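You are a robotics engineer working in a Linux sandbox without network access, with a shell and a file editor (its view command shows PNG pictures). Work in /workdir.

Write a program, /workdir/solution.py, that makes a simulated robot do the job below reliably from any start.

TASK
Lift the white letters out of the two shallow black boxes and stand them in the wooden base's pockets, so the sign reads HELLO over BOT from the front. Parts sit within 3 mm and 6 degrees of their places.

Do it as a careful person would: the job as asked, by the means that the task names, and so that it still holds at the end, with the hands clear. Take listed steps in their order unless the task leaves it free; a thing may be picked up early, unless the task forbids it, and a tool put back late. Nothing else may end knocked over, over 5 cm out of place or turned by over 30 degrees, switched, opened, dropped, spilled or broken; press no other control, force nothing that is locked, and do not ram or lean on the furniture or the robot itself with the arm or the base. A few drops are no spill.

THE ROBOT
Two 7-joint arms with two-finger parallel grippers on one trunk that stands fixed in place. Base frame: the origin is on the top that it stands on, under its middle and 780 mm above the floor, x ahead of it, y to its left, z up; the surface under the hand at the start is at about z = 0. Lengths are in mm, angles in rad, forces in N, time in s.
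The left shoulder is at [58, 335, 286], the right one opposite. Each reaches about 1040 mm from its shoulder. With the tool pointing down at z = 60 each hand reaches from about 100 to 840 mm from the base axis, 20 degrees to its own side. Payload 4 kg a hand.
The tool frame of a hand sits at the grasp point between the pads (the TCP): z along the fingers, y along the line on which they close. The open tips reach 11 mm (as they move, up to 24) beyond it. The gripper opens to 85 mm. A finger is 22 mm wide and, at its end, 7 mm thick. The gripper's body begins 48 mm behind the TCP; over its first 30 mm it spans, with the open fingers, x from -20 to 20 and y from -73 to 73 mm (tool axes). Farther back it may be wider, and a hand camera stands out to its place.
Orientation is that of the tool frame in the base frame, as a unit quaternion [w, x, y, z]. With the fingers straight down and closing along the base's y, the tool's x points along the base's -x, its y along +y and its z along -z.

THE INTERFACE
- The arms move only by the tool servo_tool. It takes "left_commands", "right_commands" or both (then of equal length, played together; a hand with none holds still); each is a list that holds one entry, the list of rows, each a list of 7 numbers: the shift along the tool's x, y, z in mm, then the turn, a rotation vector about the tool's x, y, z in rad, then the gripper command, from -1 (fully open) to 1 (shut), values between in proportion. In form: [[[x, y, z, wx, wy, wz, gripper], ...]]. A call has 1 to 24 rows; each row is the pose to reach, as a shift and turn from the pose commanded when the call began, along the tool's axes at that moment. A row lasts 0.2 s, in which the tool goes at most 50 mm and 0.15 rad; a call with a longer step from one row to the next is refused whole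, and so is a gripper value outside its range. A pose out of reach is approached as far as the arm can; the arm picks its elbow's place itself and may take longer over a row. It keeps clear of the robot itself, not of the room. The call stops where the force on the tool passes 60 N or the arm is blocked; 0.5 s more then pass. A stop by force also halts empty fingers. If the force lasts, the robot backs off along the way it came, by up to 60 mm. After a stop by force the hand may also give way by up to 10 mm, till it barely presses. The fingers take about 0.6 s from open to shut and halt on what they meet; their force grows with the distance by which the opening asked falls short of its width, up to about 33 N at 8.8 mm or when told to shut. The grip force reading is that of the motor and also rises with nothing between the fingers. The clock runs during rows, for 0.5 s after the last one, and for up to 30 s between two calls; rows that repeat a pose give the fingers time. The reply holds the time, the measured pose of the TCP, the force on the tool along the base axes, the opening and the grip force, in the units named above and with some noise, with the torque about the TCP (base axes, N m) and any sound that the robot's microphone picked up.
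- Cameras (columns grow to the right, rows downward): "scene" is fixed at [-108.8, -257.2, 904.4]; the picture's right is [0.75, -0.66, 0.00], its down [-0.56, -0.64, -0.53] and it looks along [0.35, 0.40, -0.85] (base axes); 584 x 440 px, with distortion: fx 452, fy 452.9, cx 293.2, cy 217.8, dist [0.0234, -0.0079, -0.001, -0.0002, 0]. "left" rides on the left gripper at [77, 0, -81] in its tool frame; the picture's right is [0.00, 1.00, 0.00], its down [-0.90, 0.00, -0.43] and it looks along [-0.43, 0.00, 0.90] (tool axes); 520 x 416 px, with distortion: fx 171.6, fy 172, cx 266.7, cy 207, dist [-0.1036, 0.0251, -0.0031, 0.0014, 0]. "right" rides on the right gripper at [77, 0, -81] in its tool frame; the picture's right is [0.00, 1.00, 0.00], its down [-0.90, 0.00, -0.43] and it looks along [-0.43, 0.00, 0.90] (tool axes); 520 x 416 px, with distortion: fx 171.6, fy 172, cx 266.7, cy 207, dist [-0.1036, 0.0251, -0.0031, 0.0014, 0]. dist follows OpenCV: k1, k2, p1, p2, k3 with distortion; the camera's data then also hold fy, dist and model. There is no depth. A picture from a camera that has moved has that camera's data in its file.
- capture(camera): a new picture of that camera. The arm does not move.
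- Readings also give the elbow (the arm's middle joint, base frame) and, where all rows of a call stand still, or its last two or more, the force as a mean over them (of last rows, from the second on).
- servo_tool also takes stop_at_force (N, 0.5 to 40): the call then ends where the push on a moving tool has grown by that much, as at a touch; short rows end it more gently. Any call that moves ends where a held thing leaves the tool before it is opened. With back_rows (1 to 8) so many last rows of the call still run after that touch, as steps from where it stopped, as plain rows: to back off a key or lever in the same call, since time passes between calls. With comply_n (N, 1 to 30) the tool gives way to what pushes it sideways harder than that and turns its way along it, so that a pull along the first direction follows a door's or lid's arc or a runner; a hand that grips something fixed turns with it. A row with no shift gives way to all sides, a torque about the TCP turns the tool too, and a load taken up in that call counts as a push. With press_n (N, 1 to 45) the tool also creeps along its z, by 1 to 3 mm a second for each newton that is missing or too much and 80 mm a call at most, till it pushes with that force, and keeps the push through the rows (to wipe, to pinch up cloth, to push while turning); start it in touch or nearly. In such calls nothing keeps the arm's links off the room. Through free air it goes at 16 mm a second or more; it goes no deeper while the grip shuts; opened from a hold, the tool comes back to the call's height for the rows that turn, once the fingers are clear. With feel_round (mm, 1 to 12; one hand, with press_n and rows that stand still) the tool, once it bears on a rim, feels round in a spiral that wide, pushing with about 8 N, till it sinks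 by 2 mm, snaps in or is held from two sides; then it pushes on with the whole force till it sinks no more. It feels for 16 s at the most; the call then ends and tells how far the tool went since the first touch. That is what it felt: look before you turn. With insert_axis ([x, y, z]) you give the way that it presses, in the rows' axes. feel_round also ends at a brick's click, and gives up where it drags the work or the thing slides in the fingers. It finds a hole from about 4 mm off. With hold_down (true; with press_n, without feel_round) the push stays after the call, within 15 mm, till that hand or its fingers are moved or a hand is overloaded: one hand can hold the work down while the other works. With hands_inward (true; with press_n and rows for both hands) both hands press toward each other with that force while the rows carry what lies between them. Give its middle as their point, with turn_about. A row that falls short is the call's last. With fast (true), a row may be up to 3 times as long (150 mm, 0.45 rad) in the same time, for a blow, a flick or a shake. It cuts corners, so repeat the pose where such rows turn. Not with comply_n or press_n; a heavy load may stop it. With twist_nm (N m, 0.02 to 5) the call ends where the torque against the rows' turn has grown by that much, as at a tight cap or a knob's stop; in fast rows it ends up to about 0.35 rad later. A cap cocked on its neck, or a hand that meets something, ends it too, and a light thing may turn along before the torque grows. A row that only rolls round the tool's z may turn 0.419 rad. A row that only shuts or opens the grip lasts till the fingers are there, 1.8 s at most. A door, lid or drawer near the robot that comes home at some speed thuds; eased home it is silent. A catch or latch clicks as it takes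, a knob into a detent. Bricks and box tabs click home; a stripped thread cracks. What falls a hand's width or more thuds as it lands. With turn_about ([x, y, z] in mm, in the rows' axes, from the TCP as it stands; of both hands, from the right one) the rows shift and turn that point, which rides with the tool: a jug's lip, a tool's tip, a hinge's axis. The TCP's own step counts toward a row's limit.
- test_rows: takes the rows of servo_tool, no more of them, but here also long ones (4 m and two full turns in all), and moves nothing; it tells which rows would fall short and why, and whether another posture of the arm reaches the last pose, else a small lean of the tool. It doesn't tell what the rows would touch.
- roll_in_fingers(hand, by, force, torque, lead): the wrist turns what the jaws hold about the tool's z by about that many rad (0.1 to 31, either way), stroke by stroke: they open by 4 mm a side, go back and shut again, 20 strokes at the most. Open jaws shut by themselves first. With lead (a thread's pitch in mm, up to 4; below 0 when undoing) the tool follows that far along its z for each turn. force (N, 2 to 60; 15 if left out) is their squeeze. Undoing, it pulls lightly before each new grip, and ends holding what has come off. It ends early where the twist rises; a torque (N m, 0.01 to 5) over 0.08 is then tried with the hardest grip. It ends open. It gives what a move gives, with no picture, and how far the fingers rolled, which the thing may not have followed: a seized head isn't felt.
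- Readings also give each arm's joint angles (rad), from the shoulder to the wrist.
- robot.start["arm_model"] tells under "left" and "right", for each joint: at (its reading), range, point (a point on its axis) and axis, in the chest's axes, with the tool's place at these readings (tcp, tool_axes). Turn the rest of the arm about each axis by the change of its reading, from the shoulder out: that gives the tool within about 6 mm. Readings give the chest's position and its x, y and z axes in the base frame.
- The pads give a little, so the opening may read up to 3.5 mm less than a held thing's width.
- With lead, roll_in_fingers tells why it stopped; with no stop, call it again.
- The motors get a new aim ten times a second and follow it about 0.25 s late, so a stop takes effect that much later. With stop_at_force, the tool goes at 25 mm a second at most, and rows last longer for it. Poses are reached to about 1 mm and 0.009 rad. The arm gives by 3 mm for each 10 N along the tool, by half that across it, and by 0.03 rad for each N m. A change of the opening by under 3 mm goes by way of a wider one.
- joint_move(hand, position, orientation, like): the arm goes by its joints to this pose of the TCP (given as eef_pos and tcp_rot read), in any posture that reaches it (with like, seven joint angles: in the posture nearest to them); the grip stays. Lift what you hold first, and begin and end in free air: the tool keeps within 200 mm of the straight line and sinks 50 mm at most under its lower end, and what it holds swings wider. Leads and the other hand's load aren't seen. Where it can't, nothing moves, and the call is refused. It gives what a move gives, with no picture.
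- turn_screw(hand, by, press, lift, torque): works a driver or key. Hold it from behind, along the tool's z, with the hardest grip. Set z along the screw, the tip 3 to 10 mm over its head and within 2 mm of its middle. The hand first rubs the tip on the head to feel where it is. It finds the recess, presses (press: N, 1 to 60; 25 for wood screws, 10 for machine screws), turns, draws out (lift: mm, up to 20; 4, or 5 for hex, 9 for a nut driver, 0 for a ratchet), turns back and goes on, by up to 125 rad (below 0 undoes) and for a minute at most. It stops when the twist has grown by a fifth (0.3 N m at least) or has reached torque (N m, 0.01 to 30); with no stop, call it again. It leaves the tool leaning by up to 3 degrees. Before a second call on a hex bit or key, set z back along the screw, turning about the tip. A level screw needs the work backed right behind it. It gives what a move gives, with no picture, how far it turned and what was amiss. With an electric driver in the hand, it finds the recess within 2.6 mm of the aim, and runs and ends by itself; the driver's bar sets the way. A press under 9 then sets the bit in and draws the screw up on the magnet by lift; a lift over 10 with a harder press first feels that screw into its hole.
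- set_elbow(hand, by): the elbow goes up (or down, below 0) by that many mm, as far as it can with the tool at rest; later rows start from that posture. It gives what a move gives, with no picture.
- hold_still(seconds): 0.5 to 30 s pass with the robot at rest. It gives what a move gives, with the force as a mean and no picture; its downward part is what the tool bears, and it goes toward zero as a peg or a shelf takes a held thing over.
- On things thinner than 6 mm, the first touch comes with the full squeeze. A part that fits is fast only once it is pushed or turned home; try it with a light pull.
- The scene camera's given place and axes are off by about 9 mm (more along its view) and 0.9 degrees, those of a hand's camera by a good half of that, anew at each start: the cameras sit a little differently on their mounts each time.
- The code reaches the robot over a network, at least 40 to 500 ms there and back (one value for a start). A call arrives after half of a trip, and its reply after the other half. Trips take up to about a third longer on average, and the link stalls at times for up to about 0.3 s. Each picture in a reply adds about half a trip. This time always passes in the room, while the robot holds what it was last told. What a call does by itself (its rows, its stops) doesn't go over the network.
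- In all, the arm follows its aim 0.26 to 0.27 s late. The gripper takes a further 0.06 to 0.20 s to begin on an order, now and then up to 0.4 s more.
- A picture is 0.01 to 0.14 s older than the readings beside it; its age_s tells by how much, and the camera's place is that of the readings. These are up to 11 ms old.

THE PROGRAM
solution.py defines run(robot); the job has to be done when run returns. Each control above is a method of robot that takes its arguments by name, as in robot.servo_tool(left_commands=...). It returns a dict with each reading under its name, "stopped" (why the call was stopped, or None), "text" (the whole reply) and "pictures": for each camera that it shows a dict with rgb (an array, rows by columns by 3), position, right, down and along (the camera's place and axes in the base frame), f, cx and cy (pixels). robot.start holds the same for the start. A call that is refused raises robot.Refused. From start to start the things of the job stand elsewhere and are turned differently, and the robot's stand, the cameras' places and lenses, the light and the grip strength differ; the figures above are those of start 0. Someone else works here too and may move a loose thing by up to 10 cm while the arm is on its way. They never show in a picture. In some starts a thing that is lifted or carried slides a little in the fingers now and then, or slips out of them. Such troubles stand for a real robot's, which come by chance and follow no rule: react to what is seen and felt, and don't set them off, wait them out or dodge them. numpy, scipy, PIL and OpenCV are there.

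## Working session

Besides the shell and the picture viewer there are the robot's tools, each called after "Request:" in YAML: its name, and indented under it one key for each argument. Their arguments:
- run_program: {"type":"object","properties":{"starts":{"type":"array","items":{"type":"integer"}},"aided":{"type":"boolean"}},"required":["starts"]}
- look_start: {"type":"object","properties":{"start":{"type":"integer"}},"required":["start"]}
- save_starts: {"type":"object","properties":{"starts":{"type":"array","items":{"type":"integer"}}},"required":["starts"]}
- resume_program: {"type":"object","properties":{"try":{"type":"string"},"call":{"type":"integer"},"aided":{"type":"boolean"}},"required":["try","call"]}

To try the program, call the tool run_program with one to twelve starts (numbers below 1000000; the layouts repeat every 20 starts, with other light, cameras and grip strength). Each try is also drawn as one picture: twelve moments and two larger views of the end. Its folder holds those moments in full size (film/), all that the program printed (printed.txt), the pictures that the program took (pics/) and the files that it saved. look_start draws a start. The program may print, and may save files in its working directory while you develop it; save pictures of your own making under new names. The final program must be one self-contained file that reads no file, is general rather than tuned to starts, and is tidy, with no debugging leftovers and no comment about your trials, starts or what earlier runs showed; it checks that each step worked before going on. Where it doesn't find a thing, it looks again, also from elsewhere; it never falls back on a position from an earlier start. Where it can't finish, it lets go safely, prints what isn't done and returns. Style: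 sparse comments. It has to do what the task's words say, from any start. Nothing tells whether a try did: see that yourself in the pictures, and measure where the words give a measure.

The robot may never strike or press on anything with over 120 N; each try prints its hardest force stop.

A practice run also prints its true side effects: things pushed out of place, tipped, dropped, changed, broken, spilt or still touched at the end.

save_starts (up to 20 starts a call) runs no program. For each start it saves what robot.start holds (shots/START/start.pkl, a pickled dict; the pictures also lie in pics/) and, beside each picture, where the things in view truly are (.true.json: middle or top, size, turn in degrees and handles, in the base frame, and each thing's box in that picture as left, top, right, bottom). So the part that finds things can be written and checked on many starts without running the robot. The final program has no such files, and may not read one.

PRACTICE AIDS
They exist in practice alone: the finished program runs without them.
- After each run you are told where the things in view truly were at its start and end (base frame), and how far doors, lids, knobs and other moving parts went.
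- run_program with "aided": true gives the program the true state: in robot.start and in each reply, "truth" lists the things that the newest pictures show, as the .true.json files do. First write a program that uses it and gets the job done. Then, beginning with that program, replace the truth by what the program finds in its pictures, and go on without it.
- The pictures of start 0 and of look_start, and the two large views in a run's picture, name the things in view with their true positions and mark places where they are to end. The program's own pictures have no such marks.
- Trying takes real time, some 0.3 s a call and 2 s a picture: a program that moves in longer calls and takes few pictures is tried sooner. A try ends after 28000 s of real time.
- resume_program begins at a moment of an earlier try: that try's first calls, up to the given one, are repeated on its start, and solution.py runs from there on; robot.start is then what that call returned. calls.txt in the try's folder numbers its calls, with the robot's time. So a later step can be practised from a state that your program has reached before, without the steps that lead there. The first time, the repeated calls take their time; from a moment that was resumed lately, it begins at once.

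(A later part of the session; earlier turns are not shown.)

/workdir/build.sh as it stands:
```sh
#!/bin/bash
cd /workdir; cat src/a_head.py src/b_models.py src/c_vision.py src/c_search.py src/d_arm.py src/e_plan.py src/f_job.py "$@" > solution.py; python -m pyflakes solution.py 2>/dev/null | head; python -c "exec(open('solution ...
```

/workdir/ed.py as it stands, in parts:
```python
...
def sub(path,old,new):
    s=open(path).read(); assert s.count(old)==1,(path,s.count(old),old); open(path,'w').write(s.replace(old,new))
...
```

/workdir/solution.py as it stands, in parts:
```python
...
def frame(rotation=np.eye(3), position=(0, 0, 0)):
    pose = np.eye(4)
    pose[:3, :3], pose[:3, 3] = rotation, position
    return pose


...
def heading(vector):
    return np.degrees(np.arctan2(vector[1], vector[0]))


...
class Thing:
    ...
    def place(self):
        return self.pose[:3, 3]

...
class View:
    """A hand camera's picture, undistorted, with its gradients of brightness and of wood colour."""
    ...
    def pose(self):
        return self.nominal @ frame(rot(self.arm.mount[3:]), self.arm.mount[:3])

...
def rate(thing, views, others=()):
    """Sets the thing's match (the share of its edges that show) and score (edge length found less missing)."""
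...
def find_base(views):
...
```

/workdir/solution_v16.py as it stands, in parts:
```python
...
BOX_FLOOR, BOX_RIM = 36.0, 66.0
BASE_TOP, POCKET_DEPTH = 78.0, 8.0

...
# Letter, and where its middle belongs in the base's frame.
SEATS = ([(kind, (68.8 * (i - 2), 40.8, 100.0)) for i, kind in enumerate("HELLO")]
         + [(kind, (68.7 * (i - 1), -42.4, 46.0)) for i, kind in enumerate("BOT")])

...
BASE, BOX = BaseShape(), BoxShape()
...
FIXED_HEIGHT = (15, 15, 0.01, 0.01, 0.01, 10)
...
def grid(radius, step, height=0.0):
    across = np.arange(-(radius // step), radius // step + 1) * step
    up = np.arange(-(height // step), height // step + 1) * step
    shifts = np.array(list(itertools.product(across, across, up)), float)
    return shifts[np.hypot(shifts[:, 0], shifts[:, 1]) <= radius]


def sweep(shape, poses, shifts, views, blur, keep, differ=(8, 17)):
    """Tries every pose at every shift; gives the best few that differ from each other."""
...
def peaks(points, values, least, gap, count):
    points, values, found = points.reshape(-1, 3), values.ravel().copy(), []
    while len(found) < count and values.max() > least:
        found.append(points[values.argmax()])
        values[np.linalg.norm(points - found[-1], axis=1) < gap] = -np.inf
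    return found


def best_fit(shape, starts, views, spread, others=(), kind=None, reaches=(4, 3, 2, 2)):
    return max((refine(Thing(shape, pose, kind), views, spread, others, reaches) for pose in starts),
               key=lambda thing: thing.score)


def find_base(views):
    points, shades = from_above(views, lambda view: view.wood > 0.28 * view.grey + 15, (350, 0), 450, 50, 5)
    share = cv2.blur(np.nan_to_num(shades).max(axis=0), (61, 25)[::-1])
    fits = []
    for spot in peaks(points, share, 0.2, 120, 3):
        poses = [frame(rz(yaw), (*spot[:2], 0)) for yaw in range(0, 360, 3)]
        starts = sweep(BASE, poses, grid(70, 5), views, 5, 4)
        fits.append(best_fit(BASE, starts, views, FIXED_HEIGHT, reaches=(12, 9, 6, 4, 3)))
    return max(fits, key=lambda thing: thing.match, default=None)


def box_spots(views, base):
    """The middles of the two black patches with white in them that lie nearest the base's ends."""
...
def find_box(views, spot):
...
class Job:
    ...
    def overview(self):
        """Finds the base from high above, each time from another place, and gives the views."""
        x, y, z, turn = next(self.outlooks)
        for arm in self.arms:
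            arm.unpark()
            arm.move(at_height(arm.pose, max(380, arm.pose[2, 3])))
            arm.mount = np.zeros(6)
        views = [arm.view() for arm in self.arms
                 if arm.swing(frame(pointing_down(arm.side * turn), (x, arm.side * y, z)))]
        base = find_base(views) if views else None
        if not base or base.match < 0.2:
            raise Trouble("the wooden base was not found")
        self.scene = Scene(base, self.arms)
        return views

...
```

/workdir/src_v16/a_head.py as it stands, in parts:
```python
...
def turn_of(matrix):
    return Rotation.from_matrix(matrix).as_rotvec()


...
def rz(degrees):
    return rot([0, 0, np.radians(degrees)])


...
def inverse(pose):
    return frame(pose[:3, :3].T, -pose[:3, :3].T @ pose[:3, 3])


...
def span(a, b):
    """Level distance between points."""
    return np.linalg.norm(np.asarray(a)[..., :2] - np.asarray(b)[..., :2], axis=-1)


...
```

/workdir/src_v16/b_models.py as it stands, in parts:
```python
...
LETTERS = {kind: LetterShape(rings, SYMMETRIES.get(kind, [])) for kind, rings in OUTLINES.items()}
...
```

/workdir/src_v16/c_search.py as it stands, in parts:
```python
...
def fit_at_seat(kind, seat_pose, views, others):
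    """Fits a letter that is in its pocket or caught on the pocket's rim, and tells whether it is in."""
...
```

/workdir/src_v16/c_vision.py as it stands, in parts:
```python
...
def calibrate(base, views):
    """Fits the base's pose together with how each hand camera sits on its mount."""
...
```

View /workdir/ov708.png

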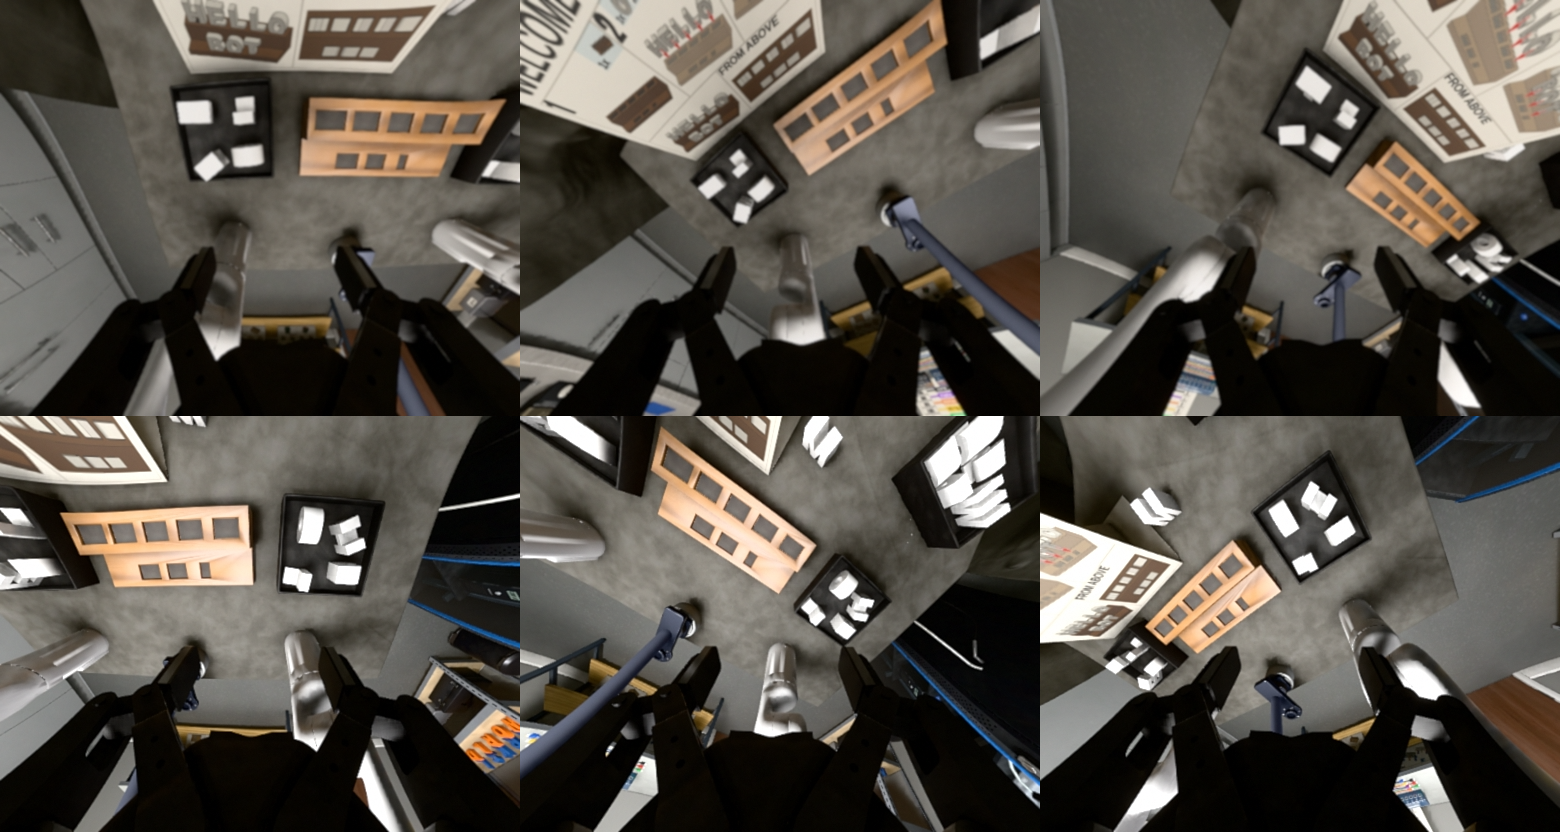

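```bash
cd /workdir && cat lib.py | head -60; cat > ov.py <<'E'
import glob,json,sys,types,cv2,numpy as np
import solution as S
def load(p):
    d=json.load(open(p[:-4]+'.json')); d['rgb']=cv2.imread(p)[...,::-1]
    R=np.array([d['right'],d['down'],d['along']]).T
    Rt=np.array([[0,1,0],[-0.9037,0,-0.4281],[-0.4281,0,0.9037]]).T
    u,_,v=np.linalg.svd(R@Rt.T); T=u@v
    arm=type('A',(),{})(); arm.pose=S.frame(T,np.array(d['position'])-T@S.CAMERA_IN_TOOL); arm.width=85; arm.mount=np.zeros(6)
    return S.View(arm,d)
def pics(run): return [p for p in sorted(glob.glob(run+'/pics/*.png'),key=lambda p:int(p.split('/')[-1].split('_')[0])) if not p.split('/')[-1].startswith('000')]
if __name__=='__main__':
    for run in sorted(glob.glob('runs/01[46]_*')):
        P=pics(run)
        for k in ([0,2,4] if run.endswith('708') else [0]):
            V=[load(p) for p in P[k:k+2]]
            b=S.find_base(V)
            print(run,k,b.place.round(1),round(S.heading(b.pose[:3,0]),1),'match %.2f'%b.match,['%.2f'%S.rate(S.Thing(S.BASE,b.pose),[v]).match for v in V],flush=True)
E
python ov.py
```

```text
import pickle,time,glob
import numpy as np
exec(''.join(open('/workdir/src/'+f).read() for f in ('a_head.py','b_models.py','c_vision.py','c_search.py','d_arm.py','e_plan.py','f_job.py')))
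from mont import mont
np.set_printoptions(precision=2,suppress=True,linewidth=200)
RUNS=['005_start7']+['007_start%d'%s for s in (101,113,114,119,110,117)]
class FA:
    def __init__(s,n): s.name=n; s.mount=np.zeros(6)
def load(run): 
    L=pickle.load(open('/workdir/runs/%s/log.pkl'%run,'rb')); arms={h:FA(h) for h in('left','right')}
    return L,arms
def mkview(l,arms):
    a=arms[l['hand']]; a.pose=l['pose']; a.width=l['width']; return View(a,l['pic'])
def tletters(l): return [Thing(LETTERS[t['name'][-1].upper()],frame(rz(t['yaw']),t['centre']),t['name'][-1].upper()) for t in l['truth'] if t['size'][1]==34 and t['name'][-1] in 'helobt']
def tbase(L):
    b=[t for l in L[:8] for t in l['truth'] if t['name']=='stepped sign base'][0]
    return Thing(BASE,frame(rz(b['yaw']),[*b['centre'][:2],0]))
def draw(view,things,others=(),z=2,crop=None):
    im=cv2.resize(np.uint8((view.grey/255)**.7*255),None,fx=z,fy=z,interpolation=cv2.INTER_CUBIC); im=np.dstack([im]*3)
    for t in things:
        o=[x for x in others if x is not t and np.linalg.norm(x.place-t.place)>12]
        _,px,n,_,_=expected_edges(t.shape,t.pose,view,o); _,_,off,cl,_=matched_edges(t,view,2,o)
        for p,e,c in zip(px,off,cl):
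            cv2.circle(im,tuple(np.int32(((p+.5)*z-.5)*8)),6,(0,255,0) if c>.5 and abs(e)<1 else (255,0,0),-1,cv2.LINE_AA,3)
    if crop is not None:
        c=np.int32(view.project(crop[0])*z); r=crop[1]*z; im=cv2.copyMakeBorder(im,r,r,r,r,cv2.BORDER_CONSTANT); c=c.clip(0,[650*z,400*z]); im=im[c[1]:c[1]+2*r,c[0]:c[0]+2*r]
    return im
import json
def layout(n):
    s=pickle.load(open('/workdir/shots/%d/start.pkl'%n,'rb'))
    class R: start=s
    arms=[Arm(R,'left'),Arm(R,'right')]; T={}
    for f in glob.glob('/workdir/shots/%d/pics/*.true.json'%n):
        for t in json.load(open(f))['things']: T[t['name'],tuple(t['centre'])]=t
    T=list(T.values()); b=([t for t in T if t['name']=='stepped sign base']+[dict(yaw=-90,centre=[t['centre'][0]-246,t['centre'][1]+68]) for t in T if t['name']=='letter m']+[dict(yaw=-90,centre=[t['centre'][0]-235,t['centre'][1]-205]) for t in T if t['name']=='sign leaflet'])[0]
    sc=Scene(Thing(BASE,frame(rz(b['yaw']),[*b['centre'][:2],0])),arms); sc.letters=tletters({'truth':T})
    sc.boxes=[Thing(BOX,frame(rz(t['yaw']),[*t['centre'][:2],0])) for t in T if t['name']=='shallow letter box']
    for side in (1,-1):
        P=np.array([l.place for l in sc.letters if (l.place[1]-sc.base.place[1])*side>0]); c=P.mean(0)
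        if not any(np.linalg.norm(b.place[:2]-c[:2])<90 for b in sc.boxes):
            d=P-c; yaw=np.degrees(np.angle(np.sum((d[:,0]+1j*d[:,1])**4)))/4-45; sc.boxes.append(Thing(BOX,frame(rz(yaw),[*c[:2],0])))
    return sc
def setarm(a,pose):
    a.pose=pose; j=a.posture(pose)
    if j is not None: a.joints=j
def simulate(sc,steps=16):
    out=[]; sc.arms[1].parked=True
    for step in range(steps):
        if not [l for l in sc.letters if l.seat is None]: break
        t=time.time(); m=sc.next_move(); t=time.time()-t
        if m is None: out.append('STUCK '+''.join(l.kind for l in sc.letters if l.seat is None)); break
        for a in sc.arms: a.parked=a is not m.arm
        L=m.letter; pick,put=L.pose@m.grasp,m.goal.pose@m.grasp
        s1=sc.strain(m.arm,pick,m.width,11,L,L.pose); s2=sc.strain(m.arm,put,m.width,7,L,m.goal.pose)
        sc.letters.remove(L); pts=np.r_[hand_points(m.width),apply(inverse(m.grasp),L.shape.corners)]
        a=m.arm; st,en=sc.raised(pick,pts,40),sc.raised(put,pts,40); setarm(a,st); r=sc.route(a,st,en,pts)
        bad=sum(a.posture(p) is None or sc.room(apply(p,pts)).min()<0 for p in a.path(r))
        out.append('%s%s>%s(%d,%d l%d/%d s%d/%d%s%s%s)'%(a.name[0],L.kind,m.goal.seat,m.grasp[0,3],m.grasp[2,3],slant(pick[:3,2]),slant(put[:3,2]),s1,s2,' via' if len(r)>2 else '',' BAD%d'%bad if bad else '',' t%.0f'%t if t>2 else ''))
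        L.pose=m.goal.pose; L.seat=m.goal.seat; sc.letters.append(L)
    return out
runs/014_start601 0 [317.9  33.   -0. ] -89.9 match 0.51 ['0.55', '0.47']
runs/014_start604 0 [315.  -67.1  -0. ] -90.3 match 0.34 ['0.63', '0.07']
runs/014_start606 0 [313.1  85.2  -0. ] -90.4 match 0.40 ['0.51', '0.26']
runs/014_start607 0 [325.5 133.4   0. ] -91.0 match 0.24 ['0.42', '0.02']
runs/014_start609 0 [316.7  82.8  -0. ] -89.6 match 0.52 ['0.61', '0.43']
runs/014_start610 0 [221.3 -65.9  -0. ] -89.8 match 0.29 ['0.56', '0.02']
runs/014_start611 0 [316.5  71.    0. ] -90.3 match 0.52 ['0.55', '0.48']
runs/014_start613 0 [266.6  29.4   0. ] -90.7 match 0.49 ['0.63', '0.36']
runs/016_start700 0 [267.6 132.6  -0. ] -89.9 match 0.35 ['0.48', '0.20']
runs/016_start701 0 [317.6  21.6   0. ] -89.6 match 0.39 ['0.38', '0.39']
runs/016_start702 0 [318.3 134.   -0. ] -90.4 match 0.46 ['0.45', '0.46']
runs/016_start703 0 [321.8  72.9   0. ] -90.3 match 0.20 ['0.36', '0.04']
runs/016_start704 0 [310.7 -64.7   0. ] -90.2 match 0.60 ['0.61', '0.58']
runs/016_start705 0 [320.1 -13.9   0. ] -90.4 match 0.44 ['0.36', '0.52']
runs/016_start706 0 [321.2  79.    0. ] -89.2 match 0.38 ['0.38', '0.38']
runs/016_start707 0 [314.8 123.5   0. ] -90.4 match 0.35 ['0.39', '0.29']
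runs/016_start708 0 [314.6 -23.9   0. ] -91.9 match 0.19 ['0.24', '0.12']
runs/016_start708 2 [318.7  49.    0. ] -89.2 match 0.19 ['0.08', '0.32']
runs/016_start708 4 [318.1 -27.4   0. ] -88.8 match 0.40 ['0.48', '0.32']
runs/016_start709 0 [315.5  83.6   0. ] -89.8 match 0.28 ['0.48', '0.06']
```

```bash
cd /workdir && cat > ov2.py <<'E'
from ov import *
import time
def cal(pose,V):
    for v in V: v.arm.mount=np.zeros(6)
    return S.calibrate(S.Thing(S.BASE,pose),V)
BASES={0:(265,130),1:(315,30),2:(315,130),3:(315,80),4:(315,-70),5:(315,-20),6:(315,80),7:(315,130),8:(315,-20),9:(315,80),10:(215,-70),11:(315,80),12:(265,30),13:(265,30),14:(315,80),15:(315,30),16:(315,-20),17:(315,80),18:(315,30),19:(315,-70)}
if __name__=='__main__':
  for run in sorted(glob.glob('runs/01[1-6]_*'))[int(sys.argv[1])::2]:
    P=pics(run)
    if len(P)<10: continue
    n=int(run.split('start')[1]); true=S.frame(S.rz(-90),(*BASES[n%20],0))
    for k in ([0,2,4] if run.endswith('708') else [0]):
        V=[load(p) for p in P[k:k+2]]
        b=S.find_base(V); t=time.time()
        r=[cal(b.pose@S.frame(position=(x,0,0)),V) for x in (0,-69,69)]
        print(run[5:],k,'old %.2f err %.0f |'%(b.match,S.span(b.place,true[:3,3])),' '.join('%.2f(%.0f)'%(f.match,S.span(f.place,true[:3,3])) for f in r),'t%.2f'%(time.time()-t),flush=True)
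E
(python ov2.py 0 > o0.txt & python ov2.py 1 > o1.txt; wait); sort o0.txt o1.txt
```

```text
011_start400 0 old 0.31 err 7 | 0.56(4) 0.42(72) 0.38(71) t0.49
011_start402 0 old 0.46 err 4 | 0.66(7) 0.49(66) 0.45(75) t0.50
011_start403 0 old 0.31 err 5 | 0.59(8) 0.43(76) 0.40(68) t0.45
011_start405 0 old 0.39 err 4 | 0.72(1) 0.50(72) 0.50(68) t0.45
011_start408 0 old 0.37 err 4 | 0.67(1) 0.44(68) 0.47(70) t0.52
011_start412 0 old 0.26 err 7 | 0.53(9) 0.36(71) 0.33(66) t0.52
011_start415 0 old 0.41 err 5 | 0.74(1) 0.52(73) 0.53(70) t0.44
011_start418 0 old 0.39 err 3 | 0.71(2) 0.51(74) 0.50(67) t0.47
012_start501 0 old 0.34 err 4 | 0.66(7) 0.49(77) 0.47(65) t0.48
012_start504 0 old 0.29 err 2 | 0.56(6) 0.37(74) 0.40(67) t0.45
012_start506 0 old 0.41 err 9 | 0.67(10) 0.51(67) 0.45(73) t0.48
012_start507 0 old 0.46 err 4 | 0.67(2) 0.48(72) 0.46(68) t0.48
012_start509 0 old 0.41 err 7 | 0.63(7) 0.48(72) 0.44(73) t0.50
012_start510 0 old 0.34 err 8 | 0.51(7) 0.33(70) 0.33(69) t0.45
012_start513 0 old 0.40 err 3 | 0.51(5) 0.38(66) 0.34(71) t0.52
012_start517 0 old 0.51 err 5 | 0.63(5) 0.48(69) 0.43(70) t0.58
013_start506 0 old 0.40 err 9 | 0.68(10) 0.52(67) 0.45(77) t0.56
013_start510 0 old 0.34 err 8 | 0.51(7) 0.34(70) 0.33(69) t0.54
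013_start520 0 old 0.38 err 1 | 0.51(5) 0.39(68) 0.34(73) t0.58
013_start522 0 old 0.33 err 5 | 0.54(11) 0.42(72) 0.37(70) t0.51
013_start524 0 old 0.33 err 6 | 0.50(3) 0.32(69) 0.35(68) t0.51
013_start531 0 old 0.47 err 3 | 0.64(4) 0.48(75) 0.45(69) t0.57
013_start533 0 old 0.31 err 8 | 0.48(7) 0.30(67) 0.28(68) t0.47
013_start539 0 old 0.28 err 1 | 0.56(4) 0.37(68) 0.40(71) t0.56
014_start601 0 old 0.51 err 4 | 0.69(3) 0.50(75) 0.49(65) t0.58
014_start604 0 old 0.34 err 3 | 0.62(6) 0.44(69) 0.44(68) t0.57
014_start606 0 old 0.40 err 6 | 0.65(4) 0.50(72) 0.43(72) t0.54
014_start607 0 old 0.24 err 11 | 0.65(8) 0.48(74) 0.45(68) t0.54
014_start609 0 old 0.52 err 3 | 0.64(6) 0.49(75) 0.45(65) t0.57
014_start610 0 old 0.29 err 8 | 0.39(16) 0.26(68) 0.31(74) t0.44
014_start611 0 old 0.52 err 9 | 0.70(4) 0.53(68) 0.48(70) t0.56
014_start613 0 old 0.49 err 2 | 0.53(7) 0.38(64) 0.36(72) t0.56
015_start540 0 old 0.28 err 4 | 0.54(1) 0.40(71) 0.36(71) t0.58
015_start543 0 old 0.44 err 2 | 0.57(3) 0.42(71) 0.39(71) t0.55
015_start545 0 old 0.43 err 3 | 0.69(4) 0.45(74) 0.46(65) t0.57
015_start548 0 old 0.26 err 4 | 0.72(3) 0.49(75) 0.51(66) t0.59
015_start552 0 old 0.33 err 0 | 0.53(6) 0.39(69) 0.35(69) t0.57
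015_start554 0 old 0.42 err 6 | 0.65(4) 0.49(69) 0.45(73) t0.50
015_start556 0 old 0.30 err 4 | 0.64(5) 0.43(70) 0.43(70) t0.55
015_start558 0 old 0.34 err 11 | 0.77(4) 0.56(73) 0.54(69) t0.54
016_start700 0 old 0.35 err 4 | 0.54(4) 0.39(76) 0.35(65) t0.54
016_start701 0 old 0.39 err 9 | 0.64(5) 0.48(72) 0.46(68) t0.49
016_start702 0 old 0.46 err 5 | 0.66(5) 0.49(69) 0.45(72) t0.56
016_start703 0 old 0.20 err 10 | 0.56(5) 0.42(76) 0.38(69) t0.67
016_start704 0 old 0.60 err 7 | 0.72(2) 0.44(71) 0.49(67) t0.48
016_start705 0 old 0.44 err 8 | 0.64(7) 0.43(73) 0.44(65) t0.53
016_start706 0 old 0.38 err 6 | 0.64(7) 0.48(68) 0.42(72) t0.55
016_start707 0 old 0.35 err 6 | 0.64(5) 0.49(66) 0.44(75) t0.52
016_start708 0 old 0.19 err 4 | 0.64(3) 0.44(70) 0.45(68) t0.54
016_start708 2 old 0.19 err 69 | 0.38(74) 0.32(141) 0.55(6) t0.51
016_start708 4 old 0.40 err 8 | 0.67(3) 0.51(68) 0.50(72) t0.46
016_start709 0 old 0.28 err 4 | 0.64(5) 0.48(70) 0.44(70) t0.57
```

```bash
cd /workdir && cat ed.py && python - <<'E'
from ed import *
sub(S,'''def find_base(views):
    points, shades''','''def find_base(views):
    """Finds the base and calibrates the cameras on it. A fit can be a pocket off, so its neighbours are tried too."""
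    def calibrated(pose):
        for view in views:
            view.arm.mount = np.zeros(6)
        return calibrate(Thing(BASE, pose), views)

    points, shades''')
sub(S,'''    fits = []
    for spot in peaks(points, share, 0.2, 120, 3):
        poses = [frame(rz(yaw), (*spot[:2], 0)) for yaw in range(0, 360, 3)]
        starts = sweep(BASE, poses, grid(70, 5), views, 5, 4)
        fits.append(best_fit(BASE, starts, views, FIXED_HEIGHT, reaches=(12, 9, 6, 4, 3)))
    return max(fits, key=lambda thing: thing.match, default=None)
''','''    starts = []
    for spot in peaks(points, share, 0.2, 120, 3):
        poses = [frame(rz(yaw), (*spot[:2], 0)) for yaw in range(0, 360, 3)]
        fit = best_fit(BASE, sweep(BASE, poses, grid(70, 5), views, 5, 4), views, FIXED_HEIGHT,
                       reaches=(12, 9, 6, 4, 3))
        starts += [fit.pose @ frame(position=(pockets * PITCH, 0, 0)) for pockets in (-1, 0, 1)]
    return calibrated(max(starts, key=lambda pose: calibrated(pose).match)) if starts else None
''')
sub(M,'BASE_TOP, POCKET_DEPTH = 78.0, 8.0','BASE_TOP, POCKET_DEPTH, PITCH = 78.0, 8.0, 68.8')
sub(M,'''SEATS = ([(kind, (68.8 * (i - 2), 40.8, 100.0)) for i, kind in enumerate("HELLO")]
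         + [(kind, (68.7 * (i - 1), -42.4, 46.0)) for i, kind in enumerate("BOT")])''','''SEATS = ([(kind, (PITCH * (i - 2), 40.8, 100.0)) for i, kind in enumerate("HELLO")]
         + [(kind, (PITCH * (i - 1), -42.4, 46.0)) for i, kind in enumerate("BOT")])''')
sub(J,'base.match < 0.2:','base.match < 0.3:')
E
./build.sh; cat > ov3.py <<'E'
from ov import *
from ov2 import BASES
import solution_v16 as OLD
for run in sorted(glob.glob('runs/01[1-6]_*'))[int(sys.argv[1])::2]:
    P=pics(run)
    if len(P)<14: continue
    n=int(run.split('start')[1]); true=np.array([*BASES[n%20],0.])
    k0=4 if run.endswith('708') else 0
    for k in ([0,2,4] if k0 else [0]):
        V=[load(p) for p in P[k:k+2]]; arms={('left' if 'left' in p else 'right'):v.arm for p,v in zip(P[k:],V)}
        C=[]
        for p in P[k0+2:k0+14]:
            v=load(p); v.arm=arms['left' if 'left' in p else 'right']; C.append(v)
        if [('left' in p) for p in P[k0+2:k0+14]]!=[False]*6+[True]*6: print(run,'other order'); continue
        BV=C[3:6]+C[9:12]; out=[]; spots=[]
        for find in (OLD.find_base,S.find_base):
            for a in arms.values(): a.mount=np.zeros(6)
            b=find(V); m=b.match
            sp=sorted([S.find_box(V,s).place for s in S.box_spots(V,b)],key=lambda s:s[1])
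            b=S.calibrate(S.Thing(S.BASE,b.pose),BV)
            bx=[S.find_box(W,s) for W,s in zip((C[0:3],C[6:9]),sp)]
            out.append('%.2f -> %.2f err %.1f box %s'%(m,b.match,S.span(b.place,true),' '.join('%.0f(%.2f)'%(S.span(x.place,s),x.match) for x,s in zip(bx,sp))))
        print(run[5:],k,' | '.join(out),flush=True)
E
(python ov3.py 0 > o0.txt 2>&1 & python ov3.py 1 > o1.txt 2>&1; wait); sort o0.txt o1.txt
```

```text
A='src/d_arm.py'; J='src/f_job.py'; V='src/c_vision.py'; S='src/c_search.py'; P='src/e_plan.py'; M='src/b_models.py'; D='dev_log.py'
def sub(path,old,new):
    s=open(path).read(); assert s.count(old)==1,(path,s.count(old),old); open(path,'w').write(s.replace(old,new))
def between(path,a,b,new):
    s=open(path).read(); i=s.index(a); j=s.index(b,i); open(path,'w').write(s[:i]+new+s[j:])
1507 solution.py
Still running in the background as job /tmp/bash_jobs.1000/60d6af8c39e7 (pid 7567).
```

```bash
cd /workdir && sort o0.txt o1.txt | cut -c5-
```

```text
start400 0 0.31 -> 0.67 err 0.5 box 4(0.72) 6(0.61) | 0.56 -> 0.67 err 0.5 box 3(0.72) 4(0.61)
start402 0 0.46 -> 0.66 err 0.2 box 4(0.67) 8(0.64) | 0.66 -> 0.66 err 0.2 box 5(0.67) 10(0.64)
start403 0 0.31 -> 0.61 err 0.9 box 3(0.55) 6(0.58) | 0.59 -> 0.61 err 0.9 box 6(0.55) 8(0.58)
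start405 0 0.39 -> 0.74 err 0.7 box 4(0.68) 9(0.47) | 0.72 -> 0.74 err 0.7 box 4(0.68) 1(0.45)
start408 0 0.37 -> 0.69 err 1.2 box 9(0.68) 12(0.51) | 0.67 -> 0.69 err 1.2 box 6(0.68) 2(0.51)
start412 0 0.26 -> 0.64 err 0.7 box 4(0.72) 5(0.59) | 0.53 -> 0.64 err 0.7 box 3(0.72) 2(0.59)
start415 0 0.41 -> 0.77 err 1.1 box 2(0.68) 4(0.46) | 0.74 -> 0.77 err 1.1 box 5(0.68) 4(0.46)
start418 0 0.39 -> 0.73 err 0.6 box 9(0.66) 7(0.57) | 0.71 -> 0.73 err 0.6 box 2(0.66) 3(0.57)
start501 0 0.34 -> 0.67 err 0.3 box 15(0.66) 7(0.53) | 0.66 -> 0.67 err 0.3 box 7(0.65) 4(0.53)
start504 0 0.29 -> 0.63 err 0.1 box 5(0.68) 5(0.52) | 0.56 -> 0.63 err 0.1 box 18(0.68) 4(0.52)
start506 0 0.41 -> 0.66 err 0.6 box 9(0.68) 11(0.62) | 0.67 -> 0.66 err 0.6 box 10(0.68) 13(0.62)
start507 0 0.46 -> 0.68 err 0.4 box 3(0.69) 15(0.63) | 0.67 -> 0.68 err 0.4 box 3(0.69) 6(0.63)
start509 0 0.41 -> 0.68 err 0.4 box 7(0.72) 5(0.65) | 0.63 -> 0.68 err 0.4 box 6(0.72) 5(0.65)
start510 0 0.34 -> 0.70 err 0.6 box 5(0.63) 10(0.58) | 0.51 -> 0.70 err 0.6 box 5(0.63) 10(0.58)
start513 0 0.40 -> 0.67 err 0.6 box 1(0.69) 2(0.61) | 0.51 -> 0.67 err 0.6 box 4(0.69) 5(0.61)
start517 0 0.51 -> 0.67 err 0.4 box 6(0.65) 8(0.60) | 0.63 -> 0.67 err 0.4 box 4(0.64) 11(0.60)
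start506 0 0.40 -> 0.66 err 0.7 box 9(0.69) 11(0.64) | 0.68 -> 0.66 err 0.7 box 9(0.69) 13(0.64)
start510 0 0.34 -> 0.71 err 0.6 box 7(0.60) 10(0.57) | 0.51 -> 0.70 err 0.6 box 5(0.60) 10(0.57)
start520 0 0.38 -> 0.63 err 0.9 box 5(0.72) 30(0.56) | 0.51 -> 0.63 err 0.9 box 8(0.72) 36(0.56)
start522 0 0.33 -> 0.54 err 0.1 box 12(0.68) 3(0.73) | 0.54 -> 0.54 err 0.1 box 9(0.69) 9(0.73)
start524 0 0.33 -> 0.67 err 0.9 box 7(0.79) 4(0.60) | 0.50 -> 0.67 err 0.9 box 13(0.79) 6(0.60)
start531 0 0.47 -> 0.69 err 0.5 box 5(0.61) 3(0.59) | 0.64 -> 0.69 err 0.5 box 3(0.64) 5(0.59)
start533 0 0.31 -> 0.63 err 0.5 box 4(0.74) 6(0.63) | 0.48 -> 0.63 err 0.6 box 5(0.74) 4(0.63)
start539 0 0.28 -> 0.63 err 1.2 box 9(0.71) 3(0.71) | 0.56 -> 0.63 err 1.2 box 7(0.71) 4(0.71)
start601 0 0.51 -> 0.72 err 0.8 box 7(0.62) 3(0.58) | 0.69 -> 0.72 err 0.8 box 5(0.63) 5(0.58)
start604 0 0.34 -> 0.66 err 0.4 box 14(0.62) 1(0.57) | 0.62 -> 0.66 err 0.4 box 4(0.62) 5(0.57)
start606 0 0.40 -> 0.67 err 0.6 box 3(0.74) 2(0.57) | 0.65 -> 0.67 err 0.6 box 3(0.74) 6(0.57)
start607 0 0.24 -> 0.63 err 0.7 box 6(0.67) 31(0.47) | 0.65 -> 0.63 err 0.7 box 8(0.67) 5(0.47)
start609 0 0.52 -> 0.68 err 0.7 box 7(0.67) 1(0.66) | 0.64 -> 0.68 err 0.7 box 7(0.67) 3(0.66)
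start610 0 0.29 -> 0.65 err 1.0 box 8(0.71) 8(0.59) | 0.39 -> 0.65 err 1.0 box 7(0.71) 5(0.56)
start611 0 0.52 -> 0.72 err 0.7 box 3(0.58) 2(0.59) | 0.70 -> 0.72 err 0.7 box 3(0.58) 1(0.60)
start613 0 0.49 -> 0.68 err 0.5 box 3(0.70) 4(0.54) | 0.53 -> 0.69 err 0.5 box 3(0.70) 6(0.54)
start540 0 0.28 -> 0.60 err 0.5 box 2(0.72) 31(0.57) | 0.54 -> 0.60 err 0.4 box 0(0.72) 4(0.57)
start543 0 0.44 -> 0.60 err 0.9 box 1(0.71) 6(0.53) | 0.57 -> 0.60 err 0.9 box 2(0.71) 4(0.53)
start545 0 0.43 -> 0.71 err 0.4 box 4(0.57) 4(0.47) | 0.69 -> 0.71 err 0.4 box 4(0.57) 3(0.47)
start548 0 0.26 -> 0.72 err 0.7 box 10(0.60) 9(0.52) | 0.72 -> 0.72 err 0.7 box 9(0.60) 4(0.52)
start552 0 0.33 -> 0.65 err 0.9 box 1(0.67) 8(0.56) | 0.53 -> 0.65 err 0.9 box 4(0.67) 2(0.56)
start554 0 0.42 -> 0.68 err 0.3 box 8(0.69) 16(0.60) | 0.65 -> 0.69 err 0.3 box 6(0.69) 6(0.60)
start556 0 0.30 -> 0.67 err 0.3 box 1(0.68) 9(0.61) | 0.64 -> 0.67 err 0.3 box 3(0.68) 4(0.61)
start558 0 0.34 -> 0.75 err 0.5 box 4(0.57) 5(0.52) | 0.77 -> 0.75 err 0.5 box 5(0.57) 4(0.52)
start700 0 0.35 -> 0.67 err 0.8 box 9(0.71) 6(0.58) | 0.54 -> 0.67 err 0.8 box 5(0.71) 28(0.58)
start701 0 0.39 -> 0.67 err 0.9 box 5(0.65) 5(0.51) | 0.64 -> 0.67 err 0.9 box 4(0.65) 7(0.51)
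start702 0 0.46 -> 0.70 err 0.6 box 6(0.67) 4(0.63) | 0.66 -> 0.70 err 0.6 box 5(0.67) 9(0.63)
start703 0 0.20 -> 0.55 err 0.9 box 2(0.71) 15(0.60) | 0.56 -> 0.55 err 0.9 box 5(0.71) 3(0.59)
start704 0 0.60 -> 0.77 err 0.7 box 8(0.55) 6(0.55) | 0.72 -> 0.77 err 0.7 box 4(0.55) 3(0.55)
start705 0 0.44 -> 0.67 err 0.6 box 4(0.67) 9(0.43) | 0.64 -> 0.67 err 0.6 box 10(0.67) 6(0.42)
start706 0 0.38 -> 0.66 err 1.3 box 7(0.65) 14(0.46) | 0.64 -> 0.66 err 1.3 box 7(0.65) 8(0.50)
start707 0 0.35 -> 0.68 err 0.3 box 7(0.60) 2(0.61) | 0.64 -> 0.68 err 0.3 box 7(0.60) 13(0.61)
start708 0 0.19 -> 0.64 err 0.7 box 7(0.64) 9(0.49) | 0.64 -> 0.64 err 0.7 box 5(0.64) 3(0.49)
start708 2 0.19 -> 0.43 err 68.5 box 10(0.71) 3(0.50) | 0.55 -> 0.64 err 0.7 box 8(0.64) 3(0.49)
start708 4 0.40 -> 0.64 err 0.7 box 7(0.64) 10(0.49) | 0.67 -> 0.64 err 0.7 box 5(0.64) 5(0.49)
start709 0 0.28 -> 0.69 err 1.0 box 4(0.68) 13(0.63) | 0.64 -> 0.69 err 1.0 box 4(0.68) 3(0.63)
```

```bash
cd /workdir && cat runs/016_start706/printed.txt; python - <<'E'
import json,glob,numpy as np
from ov import *
for p in pics('runs/016_start706'):
    d=json.load(open(p[:-4]+'.json')); print(p.split('/')[-1][:-4],np.int32(d['position']),end='; ')
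E
```

```text
Retrying: the O does not stand as it should
The sign reads HELLO over BOT.
005_left [336 229 421]; 008_right [ 337 -229  421]; 014_right [ 336 -372  261]; 017_right [ 397 -245  262]; 019_right [ 282 -162  262]; 022_right [371  79 261]; 024_right [320 128 262]; 029_right [277 103 262]; 044_left [268 540 262]; 047_left [395 478 262]; 049_left [356 342 262]; 052_left [371  76 261]; 054_left [320  28 262]; 059_left [278  53 262]; 067_left [350 532 216]; 069_left [350 531 163]; 073_left [349 531 264]; 079_left [272 -67 180]; 082_left [271 -66 142]; 086_left [273 -67 199]; 093_left [252 483 196]; 095_left [251 484 146]; 098_left [252 484 246]; 105_left [273 -24 174]; 109_left [273 -24 138]; 112_left [273 -25 177]; 115_left [392 366 215]; 118_left [392 364 153]; 121_left [392 365 253]; 124_left [355 -57 225]; 128_left [355 -57 188]; 131_left [356 -58 252]; 138_right [ 407 -288  217]; 140_right [ 407 -288  162]; 144_right [ 408 -288  296]; 148_right [355  18 233]; 152_right [356  17 196]; 155_right [356  17 251]; 158_right [ 337 -322  203]; 161_right [ 336 -321  152]; 164_right [ 336 -319  286]; 167_right [272 239 171]; 170_right [273 241 137]; 174_right [274 241 186]; 177_right [ 310 -140  217]; 179_right [ 312 -137  154]; 182_right [ 311 -137  288]; 186_right [355 164 226]; 189_right [355 163 191]; 192_right [356 163 252]; 200_left [265 542 216]; 202_left [265 542 157]; 206_left [265 542 291]; 210_left [354  72 229]; 214_left [355  73 192]; 217_left [356  73 246]; 225_right [ 329 -270  216]; 227_right [ 328 -269  157]; 231_right [ 328 -269  291]; 235_right [356 278 230]; 238_right [355 278 192]; 241_right [354 278 250]; 244_right [194 187 235]; 246_right [194  77 235]; 248_right [194 -31 236]; 253_right [432 -31 245]; 255_right [432  78 245]; 257_right [432 187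 245]; 261_right [273 134 256]; 264_right [272 133 162]; 267_right [272 134 317]; 270_right [271 137 200]; 273_right [272 137 162]; 276_right [272 136 257]; 281_right [193 187 234]; 283_right [193  77 234]; 285_right [193 -32 237]; 290_right [432 -31 245]; 292_right [431  79 246]; 294_right [431 188 244]; 298_right [271 127 263]; 301_right [271 126 168]; 304_right [271 127 321]; 307_right [271 147 195]; 310_right [272 147 158]; 313_right [272 146 250]; 317_right [364  78 262]; 319_right [314 128 262]; 323_right [270 103 262]; 328_right [377  35 262]; 330_right [323 167 261]; 335_right [185 137 263]; 337_right [194 189 234]; 339_right [194  78 235]; 341_right [195 -32 235]; 346_right [432 -31 245]; 348_right [433  78 245]; 350_right [431 188 245]; 360_left [272 -20 229]; 363_left [270 -22 131]; 366_left [271 -23 284]; 370_left [272 -25 169]; 373_left [272 -26 131]; 376_left [272 -26 229]; 378_left [194 187 235]; 380_left [194  76 235]; 382_left [195 -31 235]; 385_left [433 -31 244]; 387_left [432  77 244]; 389_left [432 186 244]; 
```

View /workdir/runs/016_start706/film.png

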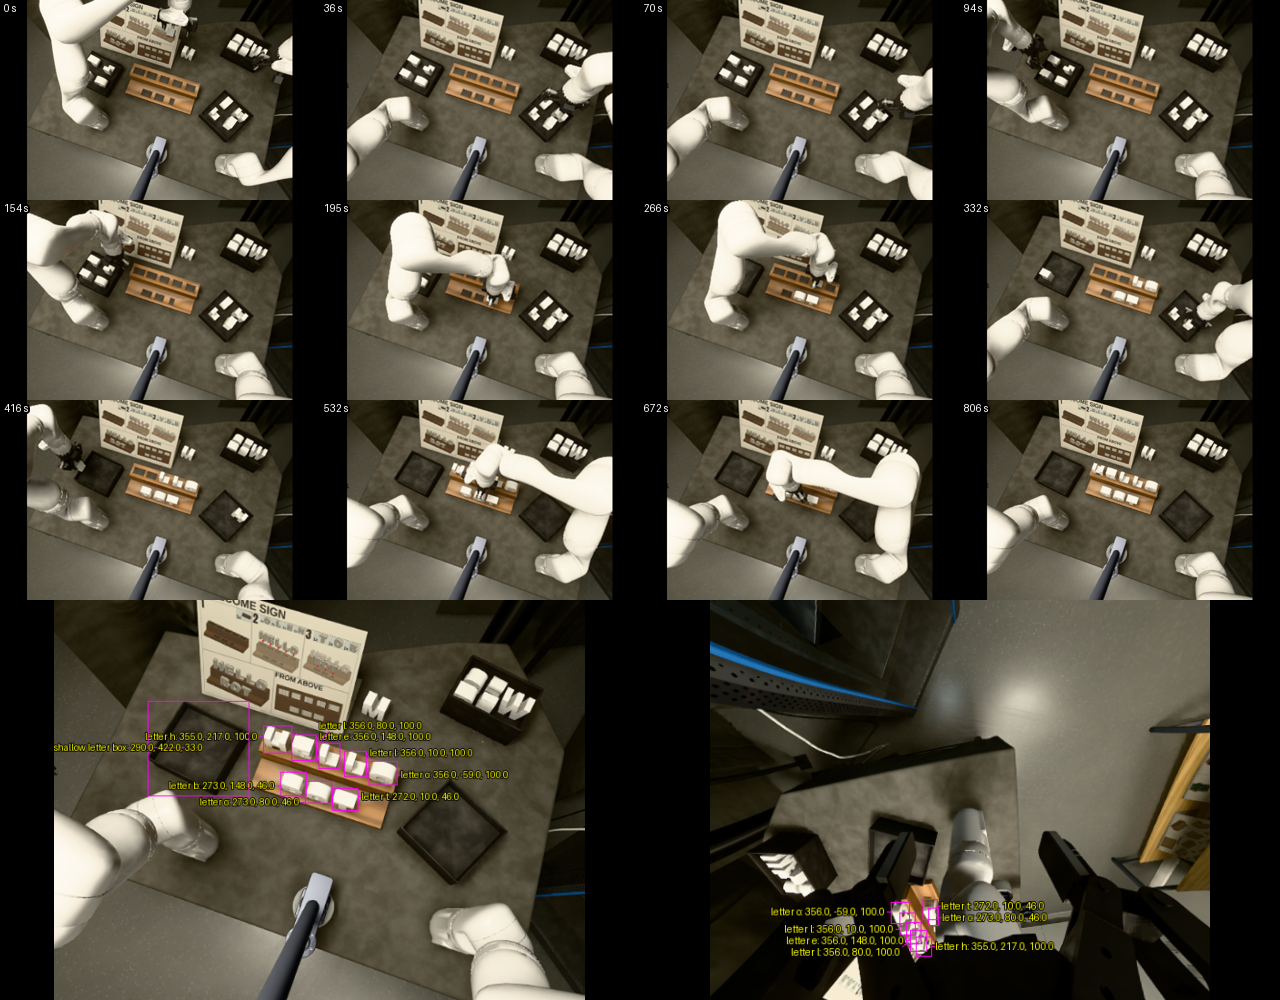

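```bash
cd /workdir && python - <<'E'
import cv2,numpy as np
P='runs/016_start706/pics/'
def crop(n,box=(170,90,370,250),z=2):
    im=cv2.imread(P+n+'.png')[box[1]:box[3],box[0]:box[2]]; im=cv2.resize(im,None,fx=z,fy=z,interpolation=cv2.INTER_CUBIC); cv2.putText(im,n,(4,20),0,.6,(0,255,255),2); return im
r1=[crop(n,(200,130,330,240),3) for n in('246_right','283_right','339_right','380_left')]
r2=[crop(n,(200,130,330,240),3) for n in('255_right','292_right','348_right','387_left')]
r3=[crop(n,(170,170,365,335),2) for n in('112_left','276_right','313_right','376_left')]
cv2.imwrite('o706.png',np.vstack([np.hstack(r) for r in (r1,r2,r3)]))
E
```

```text
(no output)
```

View /workdir/o706.png

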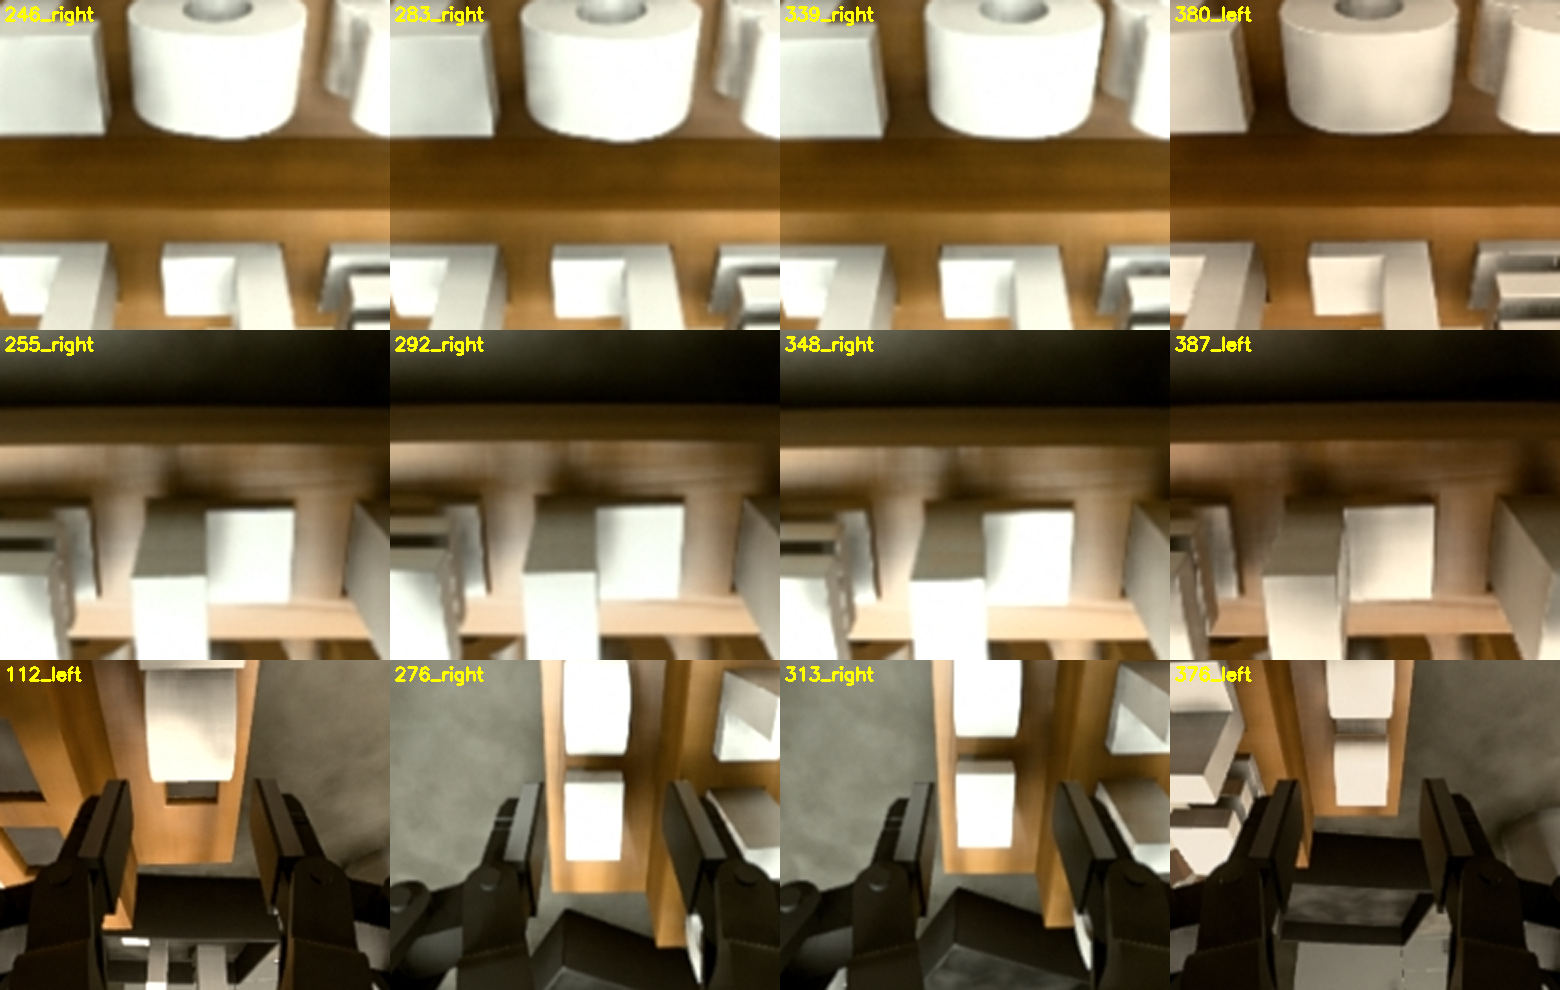

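```bash
cd /workdir && cat > insp.py <<'E'
from ov import *
from ov2 import BASES
def analyse(run,ends=None):
    P=pics(run); n=int(run.split('start')[1]); true=S.frame(S.rz(-90),(*BASES[n%20],0))
    num=lambda p:int(p.split('/')[-1].split('_')[0])
    k0=next(i for i,p in enumerate(P) if json.load(open(p[:-4]+'.json'))['position'][2]<300)
    arms={}; C=[]
    def ld(p):
        v=load(p); v.arm=arms.setdefault('left' if 'left' in p else 'right',v.arm); return v
    C=[ld(p) for p in P[k0:k0+12]]
    base=S.calibrate(S.Thing(S.BASE,true),C[3:6]+C[9:12])
    for e in ends or [num(P[-1])]:
        i=[num(p) for p in P].index(e); V=[ld(p) for p in P[i-5:i+1]]
        L=[S.Thing(S.LETTERS[k],base.pose@S.frame(position=x),k) for k,x in S.SEATS]; out=[]
        for l in L:
            f,ok=S.fit_at_seat(l.kind,l.pose,V,[base]+[o for o in L if o is not l]); er=S.inverse(l.pose)@f.pose; t=np.degrees(S.turn_of(er[:3,:3]))
            out.append('%s%s %+.1f r%+.0f'%(l.kind,'' if ok else '!',er[0,3],t[1]))
        print(run[5:],e,' | '.join(out),flush=True)
if __name__=='__main__':
    for run in sys.argv[1:]: analyse(run,[257,294,350,389] if run.endswith('016_start706') else None)
E
python insp.py runs/016_*
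```

```text
016_start700 268 H -1.1 r+0 | E +0.2 r+0 | L -0.9 r-0 | L -0.0 r-1 | O -1.1 r-1 | B -1.1 r+1 | O -0.3 r-0 | T +0.2 r-1
016_start701 273 H -1.0 r+0 | E +0.6 r+0 | L +0.4 r-0 | L +0.8 r-0 | O -0.4 r-0 | B -1.6 r+1 | O -0.2 r-0 | T +0.8 r-0
016_start702 263 H +0.4 r-0 | E +0.4 r+0 | L +0.1 r-0 | L -0.4 r-0 | O -1.4 r+0 | B -1.4 r+1 | O +0.2 r+1 | T +1.2 r-1
016_start703 285 H -0.0 r-0 | E +0.1 r-0 | L +0.5 r-0 | L -0.7 r-1 | O +1.5 r-4 | B +0.4 r+0 | O -1.1 r-1 | T -0.0 r-0
016_start704 244 H -0.1 r+0 | E +0.6 r+0 | L +0.3 r-0 | L +0.5 r-1 | O +1.3 r-1 | B -0.6 r-0 | O -0.7 r-3 | T +0.5 r-1
016_start705 255 H +0.3 r-1 | E -0.1 r+0 | L -0.4 r-1 | L +0.1 r-1 | O +1.6 r+2 | B +0.3 r+1 | O -0.6 r+1 | T +1.0 r-1
016_start706 257 H -0.1 r+0 | E +0.3 r+0 | L -0.2 r-1 | L +0.5 r-1 | O +0.6 r-2 | B -0.3 r+0 | O +2.6 r+8 | T +0.3 r-0
016_start706 294 H -0.1 r-0 | E +0.3 r-0 | L -0.2 r-1 | L +0.7 r-1 | O +0.8 r-2 | B -0.1 r+0 | O! +0.9 r+12 | T +0.4 r-0
016_start706 350 H -0.1 r-0 | E +0.2 r+0 | L -0.2 r-0 | L +0.6 r-1 | O +0.8 r-2 | B +0.1 r-1 | O -4.0 r+4 | T +0.4 r-0
016_start706 389 H +0.3 r+0 | E +0.7 r+0 | L +0.2 r-0 | L +1.1 r-1 | O +1.2 r-1 | B +0.3 r+0 | O -0.1 r-1 | T +0.9 r-1
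016_start707 281 H +0.7 r-0 | E +0.7 r+0 | L +0.1 r-0 | L -0.2 r-1 | O -0.0 r-1 | B -0.8 r+0 | O +1.4 r+1 | T +0.3 r-0
016_start708 262 H -0.9 r+0 | E -0.5 r+0 | L -0.5 r-0 | L +1.1 r-1 | O +0.0 r+1 | B -0.1 r-0 | O +0.4 r-2 | T +0.6 r-0
016_start709 254 H -0.8 r+1 | E +0.2 r+0 | L +0.9 r+0 | L +0.2 r-1 | O -0.8 r+0 | B -1.1 r+0 | O -0.6 r-0 | T +0.3 r-0
```

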